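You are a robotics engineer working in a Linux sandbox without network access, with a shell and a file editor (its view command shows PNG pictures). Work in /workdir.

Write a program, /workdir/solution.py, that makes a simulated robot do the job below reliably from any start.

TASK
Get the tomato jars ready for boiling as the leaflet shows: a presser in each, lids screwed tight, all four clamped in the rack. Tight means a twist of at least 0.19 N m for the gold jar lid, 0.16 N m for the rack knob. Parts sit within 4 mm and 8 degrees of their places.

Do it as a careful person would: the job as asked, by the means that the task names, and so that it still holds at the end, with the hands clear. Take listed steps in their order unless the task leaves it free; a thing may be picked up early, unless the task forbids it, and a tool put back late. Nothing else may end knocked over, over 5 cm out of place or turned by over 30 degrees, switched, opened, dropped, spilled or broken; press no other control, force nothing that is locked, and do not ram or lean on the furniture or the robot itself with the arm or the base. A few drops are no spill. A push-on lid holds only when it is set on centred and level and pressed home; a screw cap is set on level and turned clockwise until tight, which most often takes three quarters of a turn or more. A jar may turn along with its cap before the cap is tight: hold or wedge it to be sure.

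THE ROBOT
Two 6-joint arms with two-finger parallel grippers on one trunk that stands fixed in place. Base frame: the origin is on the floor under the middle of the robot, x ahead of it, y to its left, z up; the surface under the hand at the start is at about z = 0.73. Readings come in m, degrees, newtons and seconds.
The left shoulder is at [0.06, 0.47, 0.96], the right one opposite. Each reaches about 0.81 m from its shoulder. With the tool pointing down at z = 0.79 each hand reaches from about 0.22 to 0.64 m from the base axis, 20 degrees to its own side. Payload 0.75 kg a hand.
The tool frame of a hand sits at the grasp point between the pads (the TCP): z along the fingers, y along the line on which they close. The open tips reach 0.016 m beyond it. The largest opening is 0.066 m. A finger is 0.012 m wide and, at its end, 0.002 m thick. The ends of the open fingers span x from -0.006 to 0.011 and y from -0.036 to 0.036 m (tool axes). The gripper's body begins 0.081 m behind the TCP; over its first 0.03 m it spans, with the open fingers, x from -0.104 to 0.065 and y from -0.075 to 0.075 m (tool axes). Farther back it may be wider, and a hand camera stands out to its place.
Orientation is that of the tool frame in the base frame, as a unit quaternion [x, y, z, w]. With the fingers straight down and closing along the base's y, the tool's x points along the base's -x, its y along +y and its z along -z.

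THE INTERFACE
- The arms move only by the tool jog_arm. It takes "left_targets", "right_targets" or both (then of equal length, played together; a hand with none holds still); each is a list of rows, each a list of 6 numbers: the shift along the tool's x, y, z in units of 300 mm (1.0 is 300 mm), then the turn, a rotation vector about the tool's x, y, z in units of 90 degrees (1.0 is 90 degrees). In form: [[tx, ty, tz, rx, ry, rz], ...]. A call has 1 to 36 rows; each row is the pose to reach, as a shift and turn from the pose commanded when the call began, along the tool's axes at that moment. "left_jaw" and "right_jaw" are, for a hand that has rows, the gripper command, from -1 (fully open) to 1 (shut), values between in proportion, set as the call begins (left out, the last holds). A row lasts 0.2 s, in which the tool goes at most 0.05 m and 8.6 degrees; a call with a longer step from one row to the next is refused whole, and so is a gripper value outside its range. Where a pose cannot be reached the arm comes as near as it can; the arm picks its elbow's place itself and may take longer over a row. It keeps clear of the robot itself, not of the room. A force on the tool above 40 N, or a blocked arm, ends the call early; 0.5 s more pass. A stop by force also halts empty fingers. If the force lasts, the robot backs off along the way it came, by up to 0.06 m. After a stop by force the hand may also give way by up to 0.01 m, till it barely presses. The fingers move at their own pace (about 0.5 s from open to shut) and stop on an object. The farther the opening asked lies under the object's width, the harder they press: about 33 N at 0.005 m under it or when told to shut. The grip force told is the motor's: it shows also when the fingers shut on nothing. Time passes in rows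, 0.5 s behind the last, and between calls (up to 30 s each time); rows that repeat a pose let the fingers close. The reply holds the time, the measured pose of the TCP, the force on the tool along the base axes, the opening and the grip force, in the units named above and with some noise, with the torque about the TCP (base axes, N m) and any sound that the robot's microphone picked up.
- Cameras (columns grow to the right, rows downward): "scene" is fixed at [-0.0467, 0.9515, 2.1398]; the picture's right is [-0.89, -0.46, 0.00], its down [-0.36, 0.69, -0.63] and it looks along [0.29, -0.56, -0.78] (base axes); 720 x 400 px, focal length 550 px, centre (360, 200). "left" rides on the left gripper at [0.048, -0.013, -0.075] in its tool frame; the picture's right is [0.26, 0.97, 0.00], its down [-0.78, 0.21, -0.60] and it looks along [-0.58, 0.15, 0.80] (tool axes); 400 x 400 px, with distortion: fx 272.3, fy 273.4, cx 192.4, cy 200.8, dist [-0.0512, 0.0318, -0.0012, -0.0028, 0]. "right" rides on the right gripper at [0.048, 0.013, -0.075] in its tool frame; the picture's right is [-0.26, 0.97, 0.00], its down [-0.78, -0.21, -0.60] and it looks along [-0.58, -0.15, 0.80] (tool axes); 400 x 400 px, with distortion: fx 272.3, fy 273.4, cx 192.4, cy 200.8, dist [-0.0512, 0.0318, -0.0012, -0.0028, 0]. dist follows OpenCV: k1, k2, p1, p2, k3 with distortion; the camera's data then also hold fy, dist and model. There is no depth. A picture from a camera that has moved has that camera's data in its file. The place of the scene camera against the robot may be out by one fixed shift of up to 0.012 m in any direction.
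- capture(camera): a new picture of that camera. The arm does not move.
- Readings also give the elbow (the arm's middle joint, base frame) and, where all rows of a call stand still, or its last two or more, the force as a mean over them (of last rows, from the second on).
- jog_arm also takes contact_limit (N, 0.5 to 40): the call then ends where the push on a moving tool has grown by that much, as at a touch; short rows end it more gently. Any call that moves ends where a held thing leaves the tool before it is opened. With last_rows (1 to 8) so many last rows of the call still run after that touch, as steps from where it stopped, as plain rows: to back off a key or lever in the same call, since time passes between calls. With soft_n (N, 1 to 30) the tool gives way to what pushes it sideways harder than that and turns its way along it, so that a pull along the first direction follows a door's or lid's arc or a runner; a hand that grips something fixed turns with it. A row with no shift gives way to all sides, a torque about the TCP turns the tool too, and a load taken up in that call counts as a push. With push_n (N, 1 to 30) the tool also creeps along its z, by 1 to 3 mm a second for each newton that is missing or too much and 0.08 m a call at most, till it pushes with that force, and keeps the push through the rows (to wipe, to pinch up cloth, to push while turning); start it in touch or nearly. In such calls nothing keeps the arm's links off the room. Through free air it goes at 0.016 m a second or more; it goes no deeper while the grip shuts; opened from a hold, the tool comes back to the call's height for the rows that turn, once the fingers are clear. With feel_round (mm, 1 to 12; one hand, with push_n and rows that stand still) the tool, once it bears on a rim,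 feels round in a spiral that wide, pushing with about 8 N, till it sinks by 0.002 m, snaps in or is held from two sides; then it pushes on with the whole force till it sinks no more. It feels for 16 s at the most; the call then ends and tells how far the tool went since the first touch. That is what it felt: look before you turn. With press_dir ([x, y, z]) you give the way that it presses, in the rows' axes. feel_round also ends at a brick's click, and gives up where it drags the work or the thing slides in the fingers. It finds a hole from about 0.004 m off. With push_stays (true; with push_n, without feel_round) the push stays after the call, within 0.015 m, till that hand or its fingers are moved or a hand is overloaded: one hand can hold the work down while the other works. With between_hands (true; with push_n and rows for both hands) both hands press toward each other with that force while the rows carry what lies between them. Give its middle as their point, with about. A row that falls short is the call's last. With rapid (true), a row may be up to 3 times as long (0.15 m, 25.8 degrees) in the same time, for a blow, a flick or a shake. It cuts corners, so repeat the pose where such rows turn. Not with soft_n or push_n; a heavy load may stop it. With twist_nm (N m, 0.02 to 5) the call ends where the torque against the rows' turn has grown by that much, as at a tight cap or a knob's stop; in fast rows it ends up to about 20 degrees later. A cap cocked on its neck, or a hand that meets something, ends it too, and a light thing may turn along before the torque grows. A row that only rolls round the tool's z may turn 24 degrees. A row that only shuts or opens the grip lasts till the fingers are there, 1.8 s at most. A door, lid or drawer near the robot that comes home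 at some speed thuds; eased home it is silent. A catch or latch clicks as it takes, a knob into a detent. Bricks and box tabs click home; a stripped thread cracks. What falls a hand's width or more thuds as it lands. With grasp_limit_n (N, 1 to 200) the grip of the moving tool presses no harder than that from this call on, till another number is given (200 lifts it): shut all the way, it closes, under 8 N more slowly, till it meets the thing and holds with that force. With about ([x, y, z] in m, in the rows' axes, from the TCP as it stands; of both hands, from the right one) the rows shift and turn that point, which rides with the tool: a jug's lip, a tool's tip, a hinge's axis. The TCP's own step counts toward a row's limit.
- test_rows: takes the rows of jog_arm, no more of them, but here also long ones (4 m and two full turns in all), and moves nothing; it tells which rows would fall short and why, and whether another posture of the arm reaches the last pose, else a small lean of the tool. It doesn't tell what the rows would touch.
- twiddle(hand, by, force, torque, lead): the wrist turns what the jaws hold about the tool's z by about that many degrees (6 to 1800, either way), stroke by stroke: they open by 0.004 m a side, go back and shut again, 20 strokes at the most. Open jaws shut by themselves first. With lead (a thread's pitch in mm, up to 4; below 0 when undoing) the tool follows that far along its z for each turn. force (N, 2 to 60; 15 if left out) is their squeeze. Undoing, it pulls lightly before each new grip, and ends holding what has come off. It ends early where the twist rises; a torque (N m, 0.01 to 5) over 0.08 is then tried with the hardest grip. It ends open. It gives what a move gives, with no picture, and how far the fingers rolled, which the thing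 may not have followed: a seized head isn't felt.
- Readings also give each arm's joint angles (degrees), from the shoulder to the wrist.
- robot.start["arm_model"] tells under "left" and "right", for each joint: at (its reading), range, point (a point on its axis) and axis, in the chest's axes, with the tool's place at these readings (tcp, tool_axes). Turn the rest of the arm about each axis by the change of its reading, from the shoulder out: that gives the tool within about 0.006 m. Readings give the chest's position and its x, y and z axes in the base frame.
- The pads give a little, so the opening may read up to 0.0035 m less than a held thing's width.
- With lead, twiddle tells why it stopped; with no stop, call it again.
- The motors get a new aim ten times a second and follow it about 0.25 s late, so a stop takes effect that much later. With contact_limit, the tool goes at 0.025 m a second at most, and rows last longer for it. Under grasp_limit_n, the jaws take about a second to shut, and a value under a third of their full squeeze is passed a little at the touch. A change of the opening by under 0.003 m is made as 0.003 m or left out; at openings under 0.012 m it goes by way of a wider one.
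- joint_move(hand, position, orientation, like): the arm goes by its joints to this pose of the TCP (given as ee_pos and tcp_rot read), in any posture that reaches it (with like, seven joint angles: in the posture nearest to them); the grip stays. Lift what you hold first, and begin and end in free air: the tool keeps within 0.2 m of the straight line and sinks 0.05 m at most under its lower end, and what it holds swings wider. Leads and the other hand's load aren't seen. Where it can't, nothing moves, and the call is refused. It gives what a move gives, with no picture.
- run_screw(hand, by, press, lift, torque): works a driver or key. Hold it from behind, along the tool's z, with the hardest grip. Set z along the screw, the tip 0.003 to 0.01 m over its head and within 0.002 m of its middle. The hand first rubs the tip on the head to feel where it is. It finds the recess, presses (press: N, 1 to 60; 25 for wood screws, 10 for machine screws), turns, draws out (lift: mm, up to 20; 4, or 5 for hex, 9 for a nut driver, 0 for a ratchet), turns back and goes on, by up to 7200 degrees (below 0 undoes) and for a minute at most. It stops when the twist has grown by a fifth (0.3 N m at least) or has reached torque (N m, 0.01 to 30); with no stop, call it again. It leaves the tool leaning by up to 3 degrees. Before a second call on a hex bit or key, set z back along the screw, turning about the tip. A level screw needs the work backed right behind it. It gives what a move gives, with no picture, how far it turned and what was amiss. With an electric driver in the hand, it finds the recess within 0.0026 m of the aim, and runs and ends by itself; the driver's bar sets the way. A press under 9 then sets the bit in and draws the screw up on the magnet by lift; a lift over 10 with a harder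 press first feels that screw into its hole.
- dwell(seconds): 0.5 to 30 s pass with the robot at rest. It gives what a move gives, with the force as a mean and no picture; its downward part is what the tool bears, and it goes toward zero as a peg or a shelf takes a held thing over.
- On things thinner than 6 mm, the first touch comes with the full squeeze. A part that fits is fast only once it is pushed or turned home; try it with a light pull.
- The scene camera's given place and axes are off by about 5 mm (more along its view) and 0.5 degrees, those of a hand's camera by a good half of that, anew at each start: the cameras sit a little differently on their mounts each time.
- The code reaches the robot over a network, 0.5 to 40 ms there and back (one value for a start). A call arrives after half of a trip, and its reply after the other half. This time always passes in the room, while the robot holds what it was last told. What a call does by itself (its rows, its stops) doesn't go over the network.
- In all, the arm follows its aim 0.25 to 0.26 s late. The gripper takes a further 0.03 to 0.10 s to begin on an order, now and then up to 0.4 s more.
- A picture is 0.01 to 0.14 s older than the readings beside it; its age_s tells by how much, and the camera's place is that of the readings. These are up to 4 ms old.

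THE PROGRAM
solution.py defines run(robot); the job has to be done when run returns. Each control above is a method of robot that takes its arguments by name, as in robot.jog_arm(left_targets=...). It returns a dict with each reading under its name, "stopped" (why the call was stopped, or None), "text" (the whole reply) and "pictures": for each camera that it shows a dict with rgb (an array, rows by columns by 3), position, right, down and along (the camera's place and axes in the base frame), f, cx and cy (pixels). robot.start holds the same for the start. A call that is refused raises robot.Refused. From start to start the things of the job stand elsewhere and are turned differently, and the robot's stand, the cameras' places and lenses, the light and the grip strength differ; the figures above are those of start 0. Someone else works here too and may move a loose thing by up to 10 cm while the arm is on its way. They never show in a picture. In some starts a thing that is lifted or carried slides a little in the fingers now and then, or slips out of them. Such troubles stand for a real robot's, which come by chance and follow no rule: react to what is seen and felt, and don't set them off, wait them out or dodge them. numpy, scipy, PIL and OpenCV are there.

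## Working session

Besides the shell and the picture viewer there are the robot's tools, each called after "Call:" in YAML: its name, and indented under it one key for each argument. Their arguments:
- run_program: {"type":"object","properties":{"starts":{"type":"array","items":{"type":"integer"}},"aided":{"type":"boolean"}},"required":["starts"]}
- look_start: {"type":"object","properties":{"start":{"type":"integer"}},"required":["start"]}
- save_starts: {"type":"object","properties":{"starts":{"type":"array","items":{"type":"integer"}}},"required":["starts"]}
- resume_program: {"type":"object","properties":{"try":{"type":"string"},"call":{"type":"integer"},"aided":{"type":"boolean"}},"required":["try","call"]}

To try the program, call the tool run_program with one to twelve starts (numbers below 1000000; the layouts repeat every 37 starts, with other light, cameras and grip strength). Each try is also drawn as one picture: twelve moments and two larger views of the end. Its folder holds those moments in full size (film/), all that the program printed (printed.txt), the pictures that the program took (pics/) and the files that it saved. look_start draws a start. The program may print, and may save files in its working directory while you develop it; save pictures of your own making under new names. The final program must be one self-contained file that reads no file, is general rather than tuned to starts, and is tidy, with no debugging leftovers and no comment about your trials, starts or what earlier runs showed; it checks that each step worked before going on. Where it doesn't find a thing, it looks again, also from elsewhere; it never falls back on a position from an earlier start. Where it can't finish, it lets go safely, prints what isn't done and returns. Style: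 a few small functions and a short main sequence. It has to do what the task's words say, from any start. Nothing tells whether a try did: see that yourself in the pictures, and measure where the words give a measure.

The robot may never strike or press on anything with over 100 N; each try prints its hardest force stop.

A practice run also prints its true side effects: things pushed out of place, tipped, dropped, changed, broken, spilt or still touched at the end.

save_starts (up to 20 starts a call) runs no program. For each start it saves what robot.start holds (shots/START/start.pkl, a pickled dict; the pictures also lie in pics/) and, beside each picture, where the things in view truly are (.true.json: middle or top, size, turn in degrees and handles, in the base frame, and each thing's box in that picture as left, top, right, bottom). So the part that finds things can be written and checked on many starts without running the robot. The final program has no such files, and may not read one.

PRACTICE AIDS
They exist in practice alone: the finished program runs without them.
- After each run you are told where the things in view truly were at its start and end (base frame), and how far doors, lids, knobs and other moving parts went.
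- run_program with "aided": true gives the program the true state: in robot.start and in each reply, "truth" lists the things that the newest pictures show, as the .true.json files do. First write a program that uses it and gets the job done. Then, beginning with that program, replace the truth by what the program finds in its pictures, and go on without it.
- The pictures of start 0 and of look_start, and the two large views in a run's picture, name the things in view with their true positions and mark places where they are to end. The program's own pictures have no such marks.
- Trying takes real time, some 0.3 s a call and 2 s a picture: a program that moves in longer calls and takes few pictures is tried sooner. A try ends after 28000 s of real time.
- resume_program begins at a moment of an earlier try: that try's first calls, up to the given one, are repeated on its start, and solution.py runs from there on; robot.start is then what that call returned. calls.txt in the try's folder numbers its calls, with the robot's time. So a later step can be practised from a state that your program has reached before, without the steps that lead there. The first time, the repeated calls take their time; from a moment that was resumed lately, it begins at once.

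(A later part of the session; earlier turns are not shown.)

```bash
cd /workdir && ls && wc -l src/*.py && cat build.py && cat src/dev.py
```

```text
build.py
core.py
data.py
dv.py
e3.py
e9.py
lg.py
mont.py
old
pics
runs
shots
solution.py
src
start0
t30.py
t31.py
t32.py
t33.py
t34.py
t35.py
t36.py
v
   74 src/a_base.py
  222 src/b_arm.py
  105 src/c_view.py
  168 src/d_rack.py
   72 src/dev.py
  173 src/e_things.py
  207 src/f_bench.py
  188 src/g_handling.py
  216 src/h_job.py
 1425 total
import sys,glob
# build.py [go [resume=RUN:N] [stop=NAME] [exp=FILE]]
core=''.join(open(f).read() for f in sorted(glob.glob('/workdir/src/[a-z]_*.py')))
dev=open('/workdir/src/dev.py').read()
open('/workdir/core.py','w').write(core+'REPLAY=();RESUME=();STOP=None\n'+dev)
if len(sys.argv)>1:
    o=dict(a.split('=') for a in sys.argv[2:])
    res=(o['resume'].split(':')[0],int(o['resume'].split(':')[1])) if 'resume' in o else ()
    open('/workdir/solution.py','w').write(core+f'REPLAY=();RESUME={res!r};STOP={o.get("stop")!r}\n'+dev+(open(o['exp']).read() if 'exp' in o else ''))
# ======== dev harness
import pickle, time, traceback
np.set_printoptions(precision=2, suppress=True, linewidth=200)
def pack(r):
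    r = dict(r); r['pictures'] = {k: dict(p, rgb=cv2.imencode('.png', p['rgb'])[1]) for k, p in r.get('pictures', {}).items()}; return r
def unpack(r):
    r = dict(r); r['pictures'] = {k: dict(p, rgb=cv2.imdecode(p['rgb'], 1)) for k, p in r.get('pictures', {}).items()}; return r
class TapeEnd(BaseException): pass
class Tape:
    """Logs all calls; replays the first `upto` calls of an earlier log."""
    def __init__(s, robot, replay=None, upto=10**9):
        s.live = robot; s.log = []; s.old = []
        if replay:
            s.old = pickle.load(open(f'/workdir/runs/{replay}/log.pkl', 'rb'))[:upto + 1]
            s.start = unpack(s.old[0][2])
        else: s.start = robot.start
        s.log.append(('start', {}, pack(s.start)))
        s.Refused = robot.Refused if robot else type('Refused', (Exception,), {})
        s.last = s.start; s.truth = s.start.get('truth')
    def __getattr__(s, name):
        def call(**kw):
            n = len(s.log)
            if n < len(s.old):
                if s.old[n][0] != name: raise TapeEnd(f'replay differs at {n}: {s.old[n][0]} / {name}')
                r = unpack(s.old[n][2]); s.log.append(s.old[n])
            else:
                if s.live is None: raise TapeEnd('end')
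                r = getattr(s.live, name)(**kw); s.log.append((name, kw, pack(r)))
            s.last = r
            if r.get('pictures') and 'truth' in r: s.truth = r['truth']
            return r
        return call
    @property
    def n(s): return len(s.log) - 1
    def save(s):
        if s.live is not None: pickle.dump(s.log, open('log.pkl', 'wb'))
def truths(tape, name): return [t for t in tape.truth if t['name'] == name]
TAPE=[None];BASE=[0]
def log(*a): print(TAPE[0].n+BASE[0] if TAPE[0] else '',*a)
KINDS={k.name:k for k in(RACK,JAR,PRESSER,LID,PLATE,KNOB)}
def dump_state(obj,path):
    class P(pickle.Pickler):
        def persistent_id(s,o): return 'tape' if isinstance(o,Tape) else o.name if isinstance(o,Kind) else None
    with open(path,'wb') as f: P(f).dump(obj)
def load_state(path,tape=None):
    class U(pickle.Unpickler):
        def persistent_load(s,i): return tape if i=='tape' else KINDS[i]
        def find_class(s,m,n): return globals()[n] if n in('Bench','Arm','View','Thing') else super().find_class(m,n)
    return U(open(path,'rb')).load()
def do_steps(bench,steps,first=0):
    tape=TAPE[0]
    for i,(name,step,*details) in enumerate(steps):
        if i<first: continue
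        t0=time.time()
        if not achieve(bench,step,*details):
            print('Not done:',name);break
        if tape.live is not None: dump_state((i+1,bench),f'state_{tape.n+BASE[0]}.pkl')
        log('done',name,'%.0fs'%(time.time()-t0))
        if STOP and name==STOP: break
    for arm in bench.arms: park(arm)
def run(robot):
    import sys,types
    m=types.ModuleType('solution');m.__dict__.update(globals());sys.modules['solution']=m
    for c in(Bench,Arm,View,Thing): c.__module__='solution'
    tape=TAPE[0]=Tape(robot,*REPLAY)
    try:
        if RESUME:
            first,bench=load_state(f'/workdir/runs/{RESUME[0]}/state_{RESUME[1]}.pkl',tape);BASE[0]=RESUME[1]
            do_steps(bench,job_steps(),first)
        else: main(tape)
    except (Exception, TapeEnd): traceback.print_exc(file=sys.stdout)
    finally: tape.save()
```

```bash
cd /workdir && cat src/a_base.py src/b_arm.py src/c_view.py
```

```text
import copy
from contextlib import suppress
from dataclasses import dataclass
from functools import cache

import cv2
import numpy as np
from scipy import ndimage
from scipy.optimize import least_squares
from scipy.spatial import cKDTree
from scipy.spatial.transform import Rotation

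TABLE = 0.73
UP = np.array([0.0, 0.0, 1.0])


class Trouble(Exception):
    """A step did not work."""


# ---------------------------------------------------------------- geometry

def unit(v):
    return v / np.linalg.norm(v, axis=-1, keepdims=True)


def turn(degrees):
    """Rotation matrix of a rotation vector in degrees."""
    return cv2.Rodrigues(np.radians(np.asarray(degrees, float)))[0]


def turn_of(rotation):
    """Rotation vector, in degrees, of a rotation matrix."""
    return np.degrees(Rotation.from_matrix(rotation).as_rotvec())


def pose(position=(0, 0, 0), rotation=np.eye(3)):
    result = np.eye(4)
    result[:3, :3], result[:3, 3] = rotation, position
    return result


def measured_pose(position, axes):
    u, _, vt = np.linalg.svd(np.transpose(axes))
    return pose(position, u @ vt)


def carry(frame, points):
    return np.asarray(points) @ frame[:3, :3].T + frame[:3, 3]


def shifted(frame, shift):
    return pose(frame[:3, 3] + shift, frame[:3, :3])


def difference(a, b):
    """Shift (m) and turn (degrees) that lead from pose b to pose a."""
    return np.r_[a[:3, 3] - b[:3, 3], turn_of(a[:3, :3] @ b[:3, :3].T)]


def pointing(yaw, lean=0.0, side=0.0):
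    """Tool axes: fingers down, leaning toward the heading yaw and to its side."""
    return (turn([0, 0, yaw]) @ turn([0, -lean, 0]) @ turn([side, 0, 0])
            @ np.diag([-1.0, 1.0, -1.0]))


def heading(v):
    return np.degrees(np.arctan2(v[1], v[0]))


def apart(a, b):
    return np.hypot(a[0] - b[0], a[1] - b[1])


# ---------------------------------------------------------------- arms

JOINTS = [0, 1, 3, 4, 5, 6]
WRIST = pose([0, 0, -0.2])
REACH = 0.593
FULL_GAP = 0.066
STICTION = np.array([0.33, 0.72, 0.48, 0.14, 0.16, 0.3])
SLACK = np.array([0.03, 0.08, 0.15, 0.12, 0.08, 0.25])
SAG = np.array([0, 2.1, 2.1, 0, 0, 0])
STIFFNESS = 3.7


class Arm:
    """One arm. Poses are true poses: the readings corrected by self.errors."""

    def __init__(self, robot, name):
        self.robot, self.name = robot, name
        model, chest = robot.start["arm_model"][name], robot.start["chest position"]
        self.zero = np.array(model["at"])[JOINTS]
        self.limits = np.array(model["range"])[JOINTS]
        self.pivots = np.array(model["point"])[JOINTS] + chest
        self.axes = unit(np.array(model["axis"])[JOINTS])
        self.mirror = np.sign(self.axes[0, 2])
        self.tool = measured_pose(np.add(model["tcp"], chest), model["tool_axes"])
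        self.given_mount = np.linalg.inv(self.tool) @ camera_pose(robot.start["pictures"][name])
        self.errors, self.frame = np.zeros(15), np.eye(4)
        self.side, self.table_tone = np.zeros(6), np.zeros(3)
        self.load, self.held = None, None
        self.read(robot.start)
        self.relax()

    def chain(self, q):
        """Read pose of the tool and its Jacobian (m and degrees per degree)."""
        frame, axes, pivots = np.eye(4), [], []
        for axis, pivot, angle in zip(self.axes, self.pivots, q - self.zero):
            axes.append(frame[:3, :3] @ axis)
            pivots.append(carry(frame, pivot))
            rotation = turn(axis * angle)
            frame = frame @ pose(pivot - rotation @ pivot, rotation)
        frame = frame @ self.tool
        levers = np.radians(np.cross(axes, frame[:3, 3] - pivots))
        return frame, np.c_[levers, axes].T

    def solve(self, goal, q):
        """Joint readings at which the read pose is goal."""
        weights = np.array([300.0] * 3 + [1.0] * 3)
        for _ in range(50):
            frame, jacobian = self.chain(q)
            miss = difference(goal, frame) * weights
            if np.abs(miss).max() < 2e-3:
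                return q
            step = np.linalg.lstsq(jacobian * weights[:, None], miss, rcond=1e-4)[0]
            q = q + step * min(1, 15 / np.abs(step).max())
        raise Trouble(f"a pose is out of the {self.name} arm's reach")

    def stand(self, errors):
        middle = np.array([0.3, 0, TABLE])
        tilt = turn([errors[13], errors[14], 0])
        return self.frame @ pose(middle - tilt @ middle + UP * errors[12] / 1000, tilt)

    def mount(self, errors):
        return pose(self.given_mount[:3, 3] + errors[6:9] / 1000,
                    turn(errors[9:12]) @ self.given_mount[:3, :3])

    def pose_at(self, q, errors):
        return self.stand(errors) @ self.chain(q + errors[:6])[0]

    @property
    def pose(self):
        return self.pose_at(self.q, self.errors)

    @property
    def shoulder(self):
        return carry(self.stand(self.errors), self.pivots[1])

    def joints_for(self, goal, q):
        offsets = self.errors[:6]
        return self.solve(np.linalg.inv(self.stand(self.errors)) @ goal, q + offsets) - offsets

    def stretch(self, goal):
        return np.linalg.norm((goal @ WRIST)[:3, 3] - self.shoulder)

    def roll(self, goal):
        """About how far the hand is turned from facing away from the shoulder."""
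        return (heading((goal @ WRIST)[:3, 3] - self.shoulder) - heading(-goal[:3, 0]) + 180) % 360 - 180

    def posture(self, goal):
        bearing = heading((goal @ WRIST)[:3, 3] - self.shoulder)
        return self.joints_for(goal, np.array([self.mirror * bearing, 10, 90, 0, 70, self.mirror * self.roll(goal)]))

    def reaches(self, goal):
        if not 0.22 < self.stretch(goal) < REACH:
            return False
        try:
            q = self.posture(goal)
        except Trouble:
            return False
        return np.all(q > self.limits[:, 0] + 4) and np.all(q < self.limits[:, 1] - 4)

    def rolled(self, goal, angle):
        """The goal, turned about the fingers so that the last joint stands at that clockwise angle."""
        return self.pose_at(np.r_[self.posture(goal)[:5], self.mirror * angle], self.errors)

    def sag(self, q):
        frame, jacobian = self.chain(q)
        wrist_rise = jacobian[2] + np.radians(np.cross(jacobian[3:].T, -0.2 * frame[:3, 2]))[:, 2]
        return SAG * np.degrees(wrist_rise)

    def read(self, reply):
        """Take the joint readings, refined by the finer reading of the tool's position."""
        q = np.array(reply[self.name + "_joint angles"])[JOINTS]
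        frame, jacobian = self.chain(q)
        levers, miss = jacobian[:3], reply[self.name + "_ee_pos"] - frame[:3, 3]
        self.q = q + levers.T @ np.linalg.solve(levers @ levers.T + 4e-6 * np.eye(3), miss)
        self.reply, self.gap = reply, reply[self.name + "_finger_gap"]

    def jog(self, rows, gap=None, **options):
        options[self.name + "_targets"] = np.asarray(rows, float).tolist()
        if gap is not None:
            options[self.name + "_jaw"] = float(np.clip(1 - 2 * gap / FULL_GAP, -1, 1))
        self.read(self.robot.jog_arm(**options))
        return self.reply["stopped"]

    def send(self, commands, **options):
        """Play joint commands as rows; tell why the arm stopped, if it did."""
        for first in range(0, len(commands), 36):
            origin = np.linalg.inv(self.chain(self.command)[0])
            steps = [origin @ self.chain(c)[0] for c in commands[first:first + 36]]
            self.command = commands[first:first + 36][-1]
            stopped = self.jog([np.r_[s[:3, 3] / 0.3, turn_of(s[:3, :3]) / 90] for s in steps], **options)
            if stopped:
                return stopped
        return None

    def way(self, q, goal):
        """Joint readings from q to goal, in even steps along which the wrist goes straight."""
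        start = self.pose_at(q, self.errors) @ WRIST
        change, shares, joints = difference(goal @ WRIST, start), np.linspace(0, 1, 25), []
        for part in change * shares[:, None]:
            wrist = pose(start[:3, 3] + part[:3], turn(part[3:]) @ start[:3, :3])
            q = self.joints_for(wrist @ np.linalg.inv(WRIST), q)
            joints.append(q)
        return joints - np.outer(shares, [0, 0, 0, 0, 0, 360 * np.round(q[5] / 360)])

    def path(self, goal, speed):
        """The way to goal as rows of at most that many metres, eased at both ends."""
        joints = self.way(self.q, goal)
        poses = [self.chain(q)[0] for q in joints]
        steps = np.array([difference(a, b) for a, b in zip(poses, poses[1:])]).reshape(-1, 2, 3)
        rows = np.max(np.linalg.norm(steps, axis=2) / [speed, 6]) * len(steps)
        share = np.linspace(0, 1, int(1.5 * rows) + 3)
        eased = share ** 2 * (3 - 2 * share) * len(steps)
        return np.transpose([np.interp(eased, np.arange(len(joints)), column) for column in joints.T])

    def follow(self, joints, **options):
        """Go along joint readings, leading each joint by its friction and its sag."""
        moving = np.ptp(joints, axis=0) > SLACK
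        side, commands = self.side, []
        for last, q in zip(joints, joints[1:]):
            side = np.where(moving & (np.abs(q - last) > 0.005), np.sign(q - last), side)
            commands.append(q + self.sag(q) + side * STICTION * np.where(moving, 1, 0.7))
        stopped = self.send(commands + commands[-1:], **options)
        self.side = side
        self.command = self.command + (self.q - joints[-1]) * moving
        return stopped

    def glide(self, goal, speed=0.03, **options):
        return self.follow(self.path(goal, speed), **options)

    def nudge(self, shift):
        """A small level shift by the waist and the wrist alone, which stick the least."""
        levers = self.chain(self.q)[1][:2] * [1, 0, 0, 0.5, 1, 0]
        change = np.linalg.lstsq(levers, shift[:2], rcond=None)[0] * [1, 0, 0, 0.5, 1, 0]
        return self.follow(np.linspace(self.q, self.q + change, 4))

    def move(self, goal, within=0.003, **options):
        """Glide to goal and trim until the tool is within that level distance of it."""
        stopped = self.glide(goal, **options)
        for _ in range(6):
            if stopped:
                raise Trouble(f"the {self.name} arm was stopped: {stopped}")
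            miss = difference(goal, self.pose)
            level, slack = np.hypot(*miss[:2]), max(within, 0.0025)
            if level > 1.5 * slack or abs(miss[2]) > slack or np.linalg.norm(miss[3:]) > 500 * slack:
                stopped = self.glide(goal, speed=0.004 + level / 2)
            elif level > within:
                stopped = self.nudge(miss[:3])
            else:
                return

    def rise(self, height):
        self.move(shifted(self.pose, UP * max(height - self.pose[2, 3], 0.002)), within=0.01, speed=0.02)

    def press(self, force):
        """Lean straight down on what the fingers touch, by the shoulder and the elbow alone."""
        for _ in range(5):
            miss = force - self.reply[self.name + "_ft_force"][2]
            if abs(miss) < 1.5:
                break
            levers = np.degrees(self.chain(self.q)[1][2]) * [0, 1, 1, 0, 0, 0]
            command = self.command - levers * 0.85 * miss / STIFFNESS
            if self.send([*np.linspace(self.command, command, 4)[1:], command, command, command]):
                raise Trouble(f"the {self.name} arm pressed too hard")

    def twist(self, angle, step=8):
        """Roll the hand clockwise and tell the torque that it then bears."""
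        angles = np.r_[np.linspace(0, angle, int(np.ceil(abs(angle) / step)) + 1)[1:], angle, angle]
        if self.send(self.command + np.outer(angles, [0, 0, 0, 0, 0, self.mirror])):
            raise Trouble(f"the {self.name} arm was stopped while it turned")
        return self.reply[self.name + "_torque"][2]

    def relax(self):
        self.command = self.q + self.sag(self.q)

    def grip(self, gap, rows=3, **options):
        self.jog(np.zeros((rows, 6)), gap, **options)
        return self.gap

    def look(self):
        return View(self, self.robot.capture(camera=self.name)["pictures"][self.name])


# ---------------------------------------------------------------- pictures

# Edges of a finger that stand out against the scene (mm, tool axes, y outward from the pad).
FINGER_EDGES = np.array([[[7.87, 1.0, 19.8], [13.99, 13.11, -9.38]],
                         [[-6.0, 1.3, 2.1], [-15.29, 3.9, -23.91]],
                         [[1.0, 0.0, 16.0], [6.6, 0.0, 16.0]]])
# Sections of a finger (z, x from and to, y from and to), and boxes round the rest of the hand.
FINGER_SECTIONS = np.array([[16.5, -2.5, 10, -0.5, 3], [-10, -11.5, 15, 1, 14.5],
                            [-30, -19, 20, 3, 22], [-48, -27, 27, 6, 29]])
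FINGER_HULL = np.array([[x, y, z] for z, *sides in FINGER_SECTIONS for x in sides[:2] for y in sides[2:]])
HAND_BLOCKS = [((31, -37, -106), (82, 37, -58)), ((-32, -80, -100), (32, 80, -70)),
               ((-118, -42, -160), (-30, 42, -80))]
COLOUR_AXES = np.array([[0.33, 0.33, 0.33], [1, -1, 0], [0.5, 0.5, -1]])


def camera_pose(picture):
    return measured_pose(picture["position"], [picture["right"], picture["down"], picture["along"]])


def on_finger(points, gap, side):
    return (np.asarray(points) / 1000 + [0, gap / 2, 0]) * [1, side, 1]


class View:
    """A picture of a hand's camera, with the means to measure in it."""

    def __init__(self, arm, picture):
        self.arm, self.gap, self.rgb = arm, arm.gap, picture["rgb"]
        self.matrix = np.array([[picture["f"], 0, picture["cx"]],
                                [0, picture.get("fy", picture["f"]), picture["cy"]], [0, 0, 1]])
        self.dist = np.array(picture.get("dist", np.zeros(5)), float)
        self.colours = cv2.GaussianBlur(np.float32(self.rgb @ COLOUR_AXES.T), (0, 0), 0.7)
        self.q = arm.solve(camera_pose(picture) @ np.linalg.inv(arm.given_mount), arm.q)
        self.place()

    def place(self):
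        self.tool = self.arm.pose_at(self.q, self.arm.errors)
        self.camera = self.tool @ self.arm.mount(self.arm.errors)
        self.free = np.ones(self.rgb.shape[:2], np.uint8)
        for side in (-1, 1):
            outline = self.pixels(carry(self.tool, on_finger(FINGER_HULL, self.gap, side)))
            cv2.fillConvexPoly(self.free, cv2.convexHull(np.int32(outline)), 0)
        self.free = cv2.erode(self.free, np.ones((7, 7), np.uint8), borderValue=0)

    def pixels(self, points, camera=None):
        camera = self.camera if camera is None else camera
        local = (points - camera[:3, 3]) @ camera[:3, :3]
        depth = np.maximum(local[..., 2], 1e-4)
        x, y = local[..., 0] / depth, local[..., 1] / depth
        r2 = np.minimum(x * x + y * y, 2)
        k1, k2, p1, p2, k3 = self.dist
        scale = 1 + r2 * (k1 + r2 * (k2 + r2 * k3))
        bent = np.stack([x * scale + 2 * p1 * x * y + p2 * (r2 + 2 * x * x),
                         y * scale + 2 * p2 * x * y + p1 * (r2 + 2 * y * y)], -1)
        return bent * np.diag(self.matrix)[:2] + self.matrix[:2, 2]

    def rays(self, pixels, camera=None):
        camera = self.camera if camera is None else camera
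        flat = cv2.undistortPoints(np.reshape(pixels, (-1, 1, 2)).astype(float), self.matrix, self.dist)
        return np.c_[flat[:, 0], np.ones(len(flat))] @ camera[:3, :3].T

    def at_height(self, pixels, z, camera=None):
        eye, rays = (self.camera if camera is None else camera)[:3, 3], self.rays(pixels, camera)
        return eye + rays * ((z - eye[2]) / rays[:, 2:])

    def sample(self, image, pixels, smooth=cv2.INTER_LINEAR):
        grid = np.clip(pixels, -9, 999).astype(np.float32)
        return cv2.remap(image, grid[..., 0], grid[..., 1], smooth)

    def sees(self, pixels):
        return self.sample(self.free, np.reshape(pixels, (1, -1, 2)), cv2.INTER_NEAREST)[0] > 0


def brightening(view, pixels, normals, reach):
    """Where the picture brightens most along each normal, and by how much."""
    steps = np.arange(-reach - 1, reach + 1.1, 0.5)
    grey = cv2.GaussianBlur(view.rgb.mean(2).astype(np.float32), (0, 0), 0.7)
    profiles = view.sample(grey, pixels[:, None] + steps[:, None] * normals[:, None], cv2.INTER_CUBIC)
    slope = profiles[:, 2:] - profiles[:, :-2]
    best, each = slope[:, 1:-1].argmax(1) + 1, np.arange(len(slope))
    a, b, c = slope[each, best - 1], slope[each, best], slope[each, best + 1]
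    offset = steps[best + 1] + np.clip(0.25 * (a - c) / np.minimum(a - 2 * b + c, -1e-6), -0.5, 0.5)
    return pixels + offset[:, None] * normals, b


def normals_of(curve):
    return unit(np.gradient(curve, axis=0)[:, ::-1] * [1, -1])


def finger_edges(view, reach):
    """Points on the fingers' edges, with where the picture shows them."""
    mount, found = view.arm.mount(view.arm.errors), []
    for side in (-1, 1):
        middle = view.pixels(on_finger([0, 8, -5], view.gap, side), mount)
        for (first, last), count in zip(FINGER_EDGES, (8, 8, 3)):
            points = on_finger(np.linspace(first, last, count), view.gap, side)
            pixels = view.pixels(points, mount)
            normals = normals_of(pixels)
            normals *= np.sign(np.sum((pixels - middle) * normals, 1))[:, None]
            seen, contrast = brightening(view, pixels, normals, reach)
            keep = (contrast > 8) & (np.abs(seen - 200) < 195 - reach).all(1)
            found.append(np.c_[points, seen, normals][keep])
    return np.concatenate(found)
```

```bash
cd /workdir && cat src/d_rack.py src/e_things.py
```

```text
# ---------------------------------------------------------------- the rack as a gauge

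RACK_FLOOR = TABLE + 0.008
HOLE_PITCH = 0.016
SAFE_HEIGHT = TABLE + 0.16
GAUGE_ANGLES = [(0, 0, 0), (-60, -15, 0), (-35, 10, 15), (0, 20, 0), (35, 10, -15), (60, -15, 0), (0, -25, 0)]
ERROR_SPREAD = np.array([1.5, 0.7, 0.7, 4, 2, 4] + [3] * 3 + [0.35] * 3 + [5, 0.6, 0.6])


def dark_dots(view, middle, half, step=0.0006):
    """Small dark spots at the height of the rack's floor."""
    line = np.arange(-half, half, step)
    xs, ys = np.meshgrid(middle[0] + line, middle[1] + line, indexing="ij")
    pixels = view.pixels(np.stack([xs, ys, np.full_like(xs, RACK_FLOOR)], -1))
    shade = np.log(np.abs(view.sample(view.rgb.mean(2).astype(np.float32), pixels, cv2.INTER_CUBIC)) + 10)
    width = 0.0014 / step
    xx, yy, xy = (ndimage.gaussian_filter(shade, width, order) * width ** 2
                  for order in ((2, 0), (0, 2), (1, 1)))
    both, weaker = xx + yy, (xx + yy) / 2 - np.hypot((xx - yy) / 2, xy)
    peaks = (both == ndimage.maximum_filter(both, 5)) & (weaker > 0.018)
    peaks &= view.sample(view.free, pixels, cv2.INTER_NEAREST) > 0
    i, j = np.nonzero(peaks[1:-1, 1:-1]) + np.ones((2, 1), int)
    di, dj = ((a - c) / (2 * np.minimum(a - 2 * both[i, j] + c, -1e-9))
              for a, c in ((both[i - 1, j], both[i + 1, j]), (both[i, j - 1], both[i, j + 1])))
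    return np.c_[xs[i, j] + di * step, ys[i, j] + dj * step]


def grow_grid(dots, seed, first_step):
    """Number the dots that form a square grid around the seed."""
    across = np.array([-first_step[1], first_step[0]])
    mapping = np.linalg.inv(np.vstack([np.c_[first_step, across, dots[seed]], [0, 0, 1]]))
    for radius in (1.5, 2.3, 3.2, 4.5, 6, 8, 11, 11):
        nodes = cv2.perspectiveTransform(dots[None], mapping)[0]
        off = np.linalg.norm(nodes - nodes.round(), axis=1)
        near = (off < (0.22 if radius < 3 else 0.12)) & (np.linalg.norm(nodes, axis=1) < radius)
        if near.sum() < 5 or np.linalg.matrix_rank(nodes[near].round() - nodes[near][0].round()) < 2:
            return None
        if near.sum() < 16:
            affine = np.linalg.lstsq(np.c_[dots[near], np.ones(near.sum())], nodes[near].round(), rcond=None)[0]
            mapping = np.vstack([affine.T, [0, 0, 1]])
        else:
            mapping = cv2.findHomography(dots[near], nodes[near].round())[0]
    near &= off < 0.07
    return dots[near], nodes[near].round()


def hole_grid(dots):
    """The largest grid of dots with the pitch of the rack's holes."""
    best = np.zeros((0, 2)), np.zeros((0, 2))
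    if len(dots) < 12:
        return best
    distances, neighbours = cKDTree(dots).query(dots, 5)
    for seed in np.argsort(np.abs(distances[:, 1:] - HOLE_PITCH).max(1))[:10]:
        grid = grow_grid(dots, seed, dots[neighbours[seed, 1]] - dots[seed])
        if grid and len(grid[0]) > len(best[0]):
            best = grid
    return best


def rack_frame(x, y, yaw):
    return pose([x, y, TABLE], turn([0, 0, yaw]))


def sight_rack(view, middle, half=0.15):
    """The camera's pose over the rack by the holes in its floor, and whether the
    holes seen leave no doubt about which is the middle one."""
    dots, nodes = hole_grid(dark_dots(view, middle, half))
    if len(dots) < 22:
        return None, False
    shifts = np.array([(i, j) for i in range(-6, 7) for j in range(-6, 7)])
    squares = np.sum((nodes - shifts[:, None]) ** 2, 2)
    inside = (squares > 0) & (squares <= 29)
    counts = inside.sum(1)
    best, second = np.argsort(-counts)[:2]
    sure = counts[best] - counts[second] >= 2
    if not sure:
        centre = cv2.perspectiveTransform(np.array([[middle[:2]]]), cv2.findHomography(dots, nodes)[0])[0]
        best = np.argmin(np.linalg.norm(shifts - centre, axis=1) + 9 * (counts < counts.max() - 1))
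    holes = np.c_[(nodes - shifts[best]) * HOLE_PITCH, np.full(len(nodes), RACK_FLOOR - TABLE)][inside[best]]
    pixels = view.pixels(np.c_[dots, np.full(len(dots), RACK_FLOOR)])[inside[best]]
    _, angles, shift = cv2.solvePnP(holes, pixels, view.matrix, view.dist)
    over = np.linalg.inv(pose(shift[:, 0], turn(np.degrees(angles[:, 0]))))
    quarter = np.round(heading((view.camera @ np.linalg.inv(over))[:3, 0]) / 90)
    return pose(rotation=turn([0, 0, 90 * quarter])) @ over, sure


def calibrate(arm, sightings, fingers):
    """Fit the arm's errors to its sightings of the rack and of its own fingers; returns the rack."""
    def misfit(x):
        errors, mount, rack = x[:15], arm.mount(x[:15]), rack_frame(x[15] / 1000, x[16] / 1000, x[17])
        misses = np.array([difference(arm.pose_at(view.q, errors) @ mount @ np.linalg.inv(over), rack)
                           for view, over in sightings])
        misses[:, 5] = (misses[:, 5] + 45) % 90 - 45
        off = np.sum((sightings[0][0].pixels(fingers[:, :3], mount) - fingers[:, 3:5]) * fingers[:, 5:], 1)
        return np.r_[errors / ERROR_SPREAD, np.ravel(misses / [2e-4, 2e-4, 3e-4, 0.08, 0.08, 0.05]), off / 0.25]

    view, over = sightings[-1]
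    view.place()
    rack = view.camera @ np.linalg.inv(over)
    x = np.r_[arm.errors, rack[:2, 3] * 1000, heading(rack[:3, 0])]
    x = least_squares(misfit, x, loss="soft_l1", f_scale=2, x_scale="jac", max_nfev=25).x
    arm.errors = x[:15]
    return rack_frame(x[15] / 1000, x[16] / 1000, x[17])


def viewpoint(arm, target, rotation, distance):
    """Tool pose that shows target at that distance, between the open fingers."""
    mount = arm.mount(arm.errors)
    sight = unit(mount[:3, :3] @ [0, -0.24, 1] * [1, 0, 1])
    return pose(target - rotation @ (mount[:3, 3] * [1, 0, 1] + sight * distance), rotation)


def look_at(arm, target, swing=0, lean=0, side=0, distance=0.27):
    """Take a picture from as near the viewpoint asked for as the arm gets, clear of everything."""
    bearing = heading(target - arm.shoulder)
    for more in range(0, 60, 5):
        rotation = pointing(bearing + swing * (1 - more / 90), lean + more, side)
        goals = (viewpoint(arm, target, rotation, distance + back) for back in np.arange(0, 0.5, 0.01))
        goal = next((goal for goal in goals if goal[2, 3] > SAFE_HEIGHT), None)
        if goal is not None and arm.reaches(goal):
            arm.move(goal, within=0.02, gap=FULL_GAP)
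            return arm.look()
    raise Trouble(f"the {arm.name} arm cannot look there")


def spot_rack(arm):
    """Look about for the bare rack and tell where its middle is."""
    for x, y in (0.48, 0), (0.48, 0.12), (0.48, -0.12), (0.36, 0), (0.6, 0):
        aim = np.array([x, y, TABLE])
        view = look_at(arm, aim, distance=0.36)
        over, _ = sight_rack(view, aim, 0.25)
        if over is not None:
            return np.r_[(view.camera @ np.linalg.inv(over))[:2, 3], TABLE]
    raise Trouble("the rack is nowhere to be seen")


def gauge_rack(arm):
    """View the bare rack from several angles, calibrate the arm on it and return its frame."""
    middle, views, sightings = spot_rack(arm), [], []
    for angles in GAUGE_ANGLES:
        views.append(look_at(arm, middle, *angles))
        over, sure = sight_rack(views[-1], middle)
        if sure:
            sightings.append((views[-1], over))
            middle = np.r_[(views[-1].camera @ np.linalg.inv(over))[:2, 3], TABLE]
    if len(sightings) < 5:
        raise Trouble("the rack could not be measured")
    blend, arm.table_tone = copy.copy(views[0]), table_tone(views)
    blend.rgb = np.mean([view.rgb for view in views], 0)
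    for reach in (24, 12, 6, 3, 2):
        rack = calibrate(arm, sightings, finger_edges(blend, reach))
    for view, over in sightings:
        view.place()
        if apart((view.camera @ np.linalg.inv(over))[:3, 3], rack[:3, 3]) > 0.004:
            arm.errors = np.zeros(15)
            raise Trouble("the rack moved while it was measured")
    return rack


def agree(arms, racks):
    """Turn each arm's frame about its waist so that both see the rack at the same place."""
    levers = [np.cross(UP, rack[:3, 3] - arm.shoulder)[:2] for arm, rack in zip(arms, racks)]
    angles = np.linalg.solve(np.c_[levers[0], -levers[1]], (racks[1] - racks[0])[:2, 3])
    for arm, angle in zip(arms, angles):
        rotation = turn(UP * np.degrees(angle))
        change = pose(arm.shoulder - rotation @ arm.shoulder, rotation)
        arm.frame = change @ arm.frame
    return change @ racks[1]


# ---------------------------------------------------------------- the loose things

@dataclass(frozen=True)
class Kind:
    """A kind of round thing. Heights count from its foot, along its axis."""
    name: str
    body: tuple         # radius and top of the cylinders that it is made of, the widest first
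    rings: tuple        # radius and height (or heights, far and near) of the circles that show on it
    colour: tuple       # log red/green, log blue/green and log green, against the table's
    spread: tuple       # of that colour
    width: float        # of the part that is gripped
    grip_height: float  # of the middle of the grip
    grip_depth: float   # of that point along the fingers
    lean: float         # how far the hand may lean as it puts the thing in its seat
    entry: float = 0    # height of its foot over the table where it meets its seat
    seat: float = 0     # and where it comes to rest
    wall: float = 0     # how far a wall of its colour shows below the first circle

    @property
    def radius(self):
        return self.body[0][0]

    @property
    def height(self):
        return self.body[-1][1]


RACK = Kind("rack", ((0.102, 0.008), (0.097, 0.032), (0.005, 0.127)), ((0.102, 0.008),),
            (0.13, 0.09, -0.1), (0.08, 0.08, 0.6), 0.008, 0.097, 0.006, 48)
JAR = Kind("jar", ((0.0285, 0.064), (0.025, 0.082)), ((0.0265, 0.059), (0.022, 0.0823)),
           (0.95, -0.25, -1.1), (0.3, 0.35, 0.9), 0.057, 0.055, 0.009, 48, 0.032, 0.0075, wall=0.056)
PRESSER = Kind("presser", ((0.02, 0.003), (0.006, 0.017)), ((0.0201, 0.003, 0.0015), (0.0057, 0.017)),
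               (0.13, 0.065, 0.25), (0.08, 0.08, 0.4), 0.012, 0.012, 0.0105, 24, 0.089, 0.068)
LID = Kind("lid", ((0.028, 0.012),), ((0.0281, 0.0108),),
           (0.32, -0.8, -0.4), (0.2, 0.35, 1.0), 0.056, 0.0075, 0.011, 24, 0.089, 0.083)
PLATE = Kind("clamp plate", ((0.058, 0.003), (0.012, 0.021)), ((0.0581, 0.003), (0.0043, 0.021)),
             (0.13, 0.09, -0.05), (0.08, 0.08, 0.5), 0.024, 0.014, 0.009, 32, 0.127, 0.091)
KNOB = Kind("knob", ((0.018, 0.02),), ((0.0176, 0.02), (0.0176, 0.02, 0.004), (0.0041, 0.02)),
            (0.13, 0.11, -1.0), (0.11, 0.14, 0.7), 0.035, 0.012, 0.009, 24, 0.127, 0.12)

CELL = 0.002
MAP = np.stack(np.meshgrid(np.arange(0.14, 0.82, CELL), np.arange(-0.62, 0.62, CELL), indexing="ij"), -1)


def ring(count):
    angles = np.linspace(0, 2 * np.pi, count, endpoint=False)
    return np.c_[np.cos(angles), np.sin(angles), np.zeros(count)]


def tones(view):
    red, green, blue = np.log(cv2.GaussianBlur(view.rgb.astype(np.float32), (0, 0), 1) + 4).transpose(2, 0, 1)
    return np.dstack([red - green, blue - green, green])


def table_tone(views):
    seen = np.concatenate([tones(view)[view.free > 0] for view in views])
    return np.median(seen[(seen[:, 0] < -0.03) & (seen[:, 2] > 4.3)], 0)


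def likeness(view, kind):
    """How well each pixel's colour suits that kind, from 0 to 1."""
    squares = np.sum(((tones(view) - view.arm.table_tone - kind.colour) / kind.spread) ** 2, 2)
    return (1 / (1 + squares ** 3)).astype(np.float32)


def disc(radius):
    line = np.arange(-int(radius / CELL), int(radius / CELL) + 1) * CELL
    return np.uint8(np.hypot(line, line[:, None]) <= radius)


def map_at(height):
    return np.dstack([MAP, np.full(MAP.shape[:2], height)])


def standing_out(view, kind):
    """For each place on the map: how much a disc of that kind's size and colour stands out
    from its surroundings there, and how well the view shows the place."""
    radius, top = kind.rings[0][:2]
    like, scores, shown = likeness(view, kind), [], 1
    inner, middle, outer = (np.float32(disc(each)) for each in (0.85 * radius, radius + 0.004, radius + 0.012))
    for height in {top, top - kind.wall}:
        pixels = view.pixels(map_at(TABLE + 0.005 + height))
        free = view.sample(view.free, pixels, cv2.INTER_NEAREST).astype(np.float32)
        both = np.dstack([view.sample(like, pixels) * free, free])
        inside = cv2.filter2D(both, -1, inner)
        around = cv2.filter2D(both, -1, outer) - cv2.filter2D(both, -1, middle)
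        scores.append(inside[..., 0] / (inside[..., 1] + 1) - around[..., 0] / (np.abs(around[..., 1]) + 1))
        shown = np.minimum(shown, (inside[..., 1] + around[..., 1]) / (inner.sum() + outer.sum() - middle.sum()))
    steep = unit(view.camera[:3, 3] - map_at(TABLE))[..., 2]
    return np.mean(scores, 0), np.clip(2.5 * shown - 1.5, 0, 1) * np.clip(3 * steep - 1.5, 0, 1)


def candidates(views, kind, least=0.4):
    """Places where the views show something like that kind, the likeliest first."""
    scores, weights = np.array([standing_out(view, kind) for view in views]).swapaxes(0, 1)
    merged = (scores * weights).sum(0) / (weights.sum(0) + 0.1)
    merged = cv2.GaussianBlur(merged, (0, 0), 1.5)
    places = []
    while merged.max() > least:
        best = MAP[np.unravel_index(merged.argmax(), merged.shape)]
        places.append(np.r_[best, TABLE + 0.005])
        merged[np.linalg.norm(MAP - best, axis=2) < 1.8 * kind.radius] = 0
    return places


def contour(kind, place, view):
    """Points on the thing's visible edges, and the edges' directions, in its own axes."""
    eye, points, tangents = carry(np.linalg.inv(place), view.camera[:3, 3]), [], []
    for radius, *heights in kind.rings:
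        spokes = ring(int(24 + 1600 * radius))
        points.append(spokes * radius + np.where(spokes @ eye > radius, heights[-1], heights[0])[:, None] * UP)
        tangents.append(np.cross(UP, spokes))
    radius, top = kind.rings[0][:2]
    if kind.wall and np.hypot(*eye[:2]) > 1.5 * radius:
        heights = (top - np.arange(0.004, kind.wall, 0.004))[:, None] * UP
        for side in (-1, 1):
            angle = heading(eye) + side * np.degrees(np.arccos(radius / np.hypot(*eye[:2])))
            points.append(turn(UP * angle)[:, 0] * radius + heights)
            tangents.append(np.tile(side * UP, (len(heights), 1)))
    return np.concatenate(points), np.concatenate(tangents)


def edges(view, kind, place, reach):
    """Points of the contour, their normals in the picture, the strongest change of colour
    within reach pixels of each, and its strength."""
    points, tangents = contour(kind, place, view)
    pixels = view.pixels(carry(place, points))
    normals = unit((view.pixels(carry(place, points + 1e-4 * tangents)) - pixels)[:, ::-1] * [1, -1])
    free = view.sees(pixels + reach * normals) & view.sees(pixels - reach * normals)
    steps = np.arange(-reach - 1.5, reach + 1.6, 0.5)
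    profiles = view.sample(view.colours, pixels[:, None] + steps[:, None] * normals[:, None], cv2.INTER_CUBIC)
    slope = np.linalg.norm(profiles[:, 4:] - profiles[:, :-4], axis=2)
    best = (np.sqrt(slope) * np.exp(-0.3 * (steps[2:-2] / reach) ** 2))[:, 1:-1].argmax(1) + 1
    a, b, c = (slope[np.arange(len(slope)), best + k] for k in (-1, 0, 1))
    offset = steps[best + 2] + np.clip(0.25 * (a - c) / np.minimum(a - 2 * b + c, -1e-6), -0.5, 0.5)
    return points[free], normals[free], (pixels + offset[:, None] * normals)[free], b[free]


def fit(kind, views, guess, spread, axes=np.eye(3), starts=1):
    """Fit a thing's pose to its edges in the views. spread tells how far the guess may be off:
    three shifts (mm) and two turns (degrees) about the grip's middle, in the given axes.
    Returns the pose and the share of the contour that the pictures bear out."""
    middle, spread = carry(guess, UP * kind.grip_height), np.r_[spread, 0.1]

    def placed(x):
        rotation = turn(axes @ [x[3], x[4], 0])
        return pose(middle - rotation @ middle + axes @ x[:3] / 1000, rotation) @ guess

    def misses(x, found):
        place = placed(x)
        return np.concatenate([np.sum((view.pixels(carry(place, points)) - seen) * normals, 1) + x[5]
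                               for view, (points, normals, seen, _) in zip(views, found)])

    def settle(x, reaches):
        for reach in reaches:
            found = [edges(view, kind, placed(x), reach) for view in views]
            strength, miss = np.concatenate([each[3] for each in found]), misses(x, found)
            slopes = np.array([misses(x + 0.01 * step, found) - miss for step in np.eye(6)]) / 0.01
            for _ in range(4):
                trust = np.clip(strength / 15, 0, 1) / (1 + (miss / (0.25 * reach)) ** 2) / max(0.7, 0.3 * reach) ** 2
                step = -np.linalg.solve(slopes * trust @ slopes.T + np.diag(spread ** -2),
                                        slopes * trust @ miss + x / spread ** 2)
                x, miss = x + step, miss + step @ slopes
        borne = np.clip(strength / 6 - 0.4, 0, 1) * np.exp(-0.5 * miss ** 2)
        return x, borne.sum() / max(len(borne), 30 * len(views))

    tries = [settle(np.zeros(6), (4, 2, 2, 2))] + [
        settle(x * spread * (n > 0), (10, 7, 4, 2, 2))
        for n, x in enumerate(np.random.default_rng(0).normal(size=(starts, 6)))]
    x, support = max(tries, key=lambda each: each[1] - 0.005 * np.sum((each[0] / spread) ** 2))
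    return placed(x), support
```

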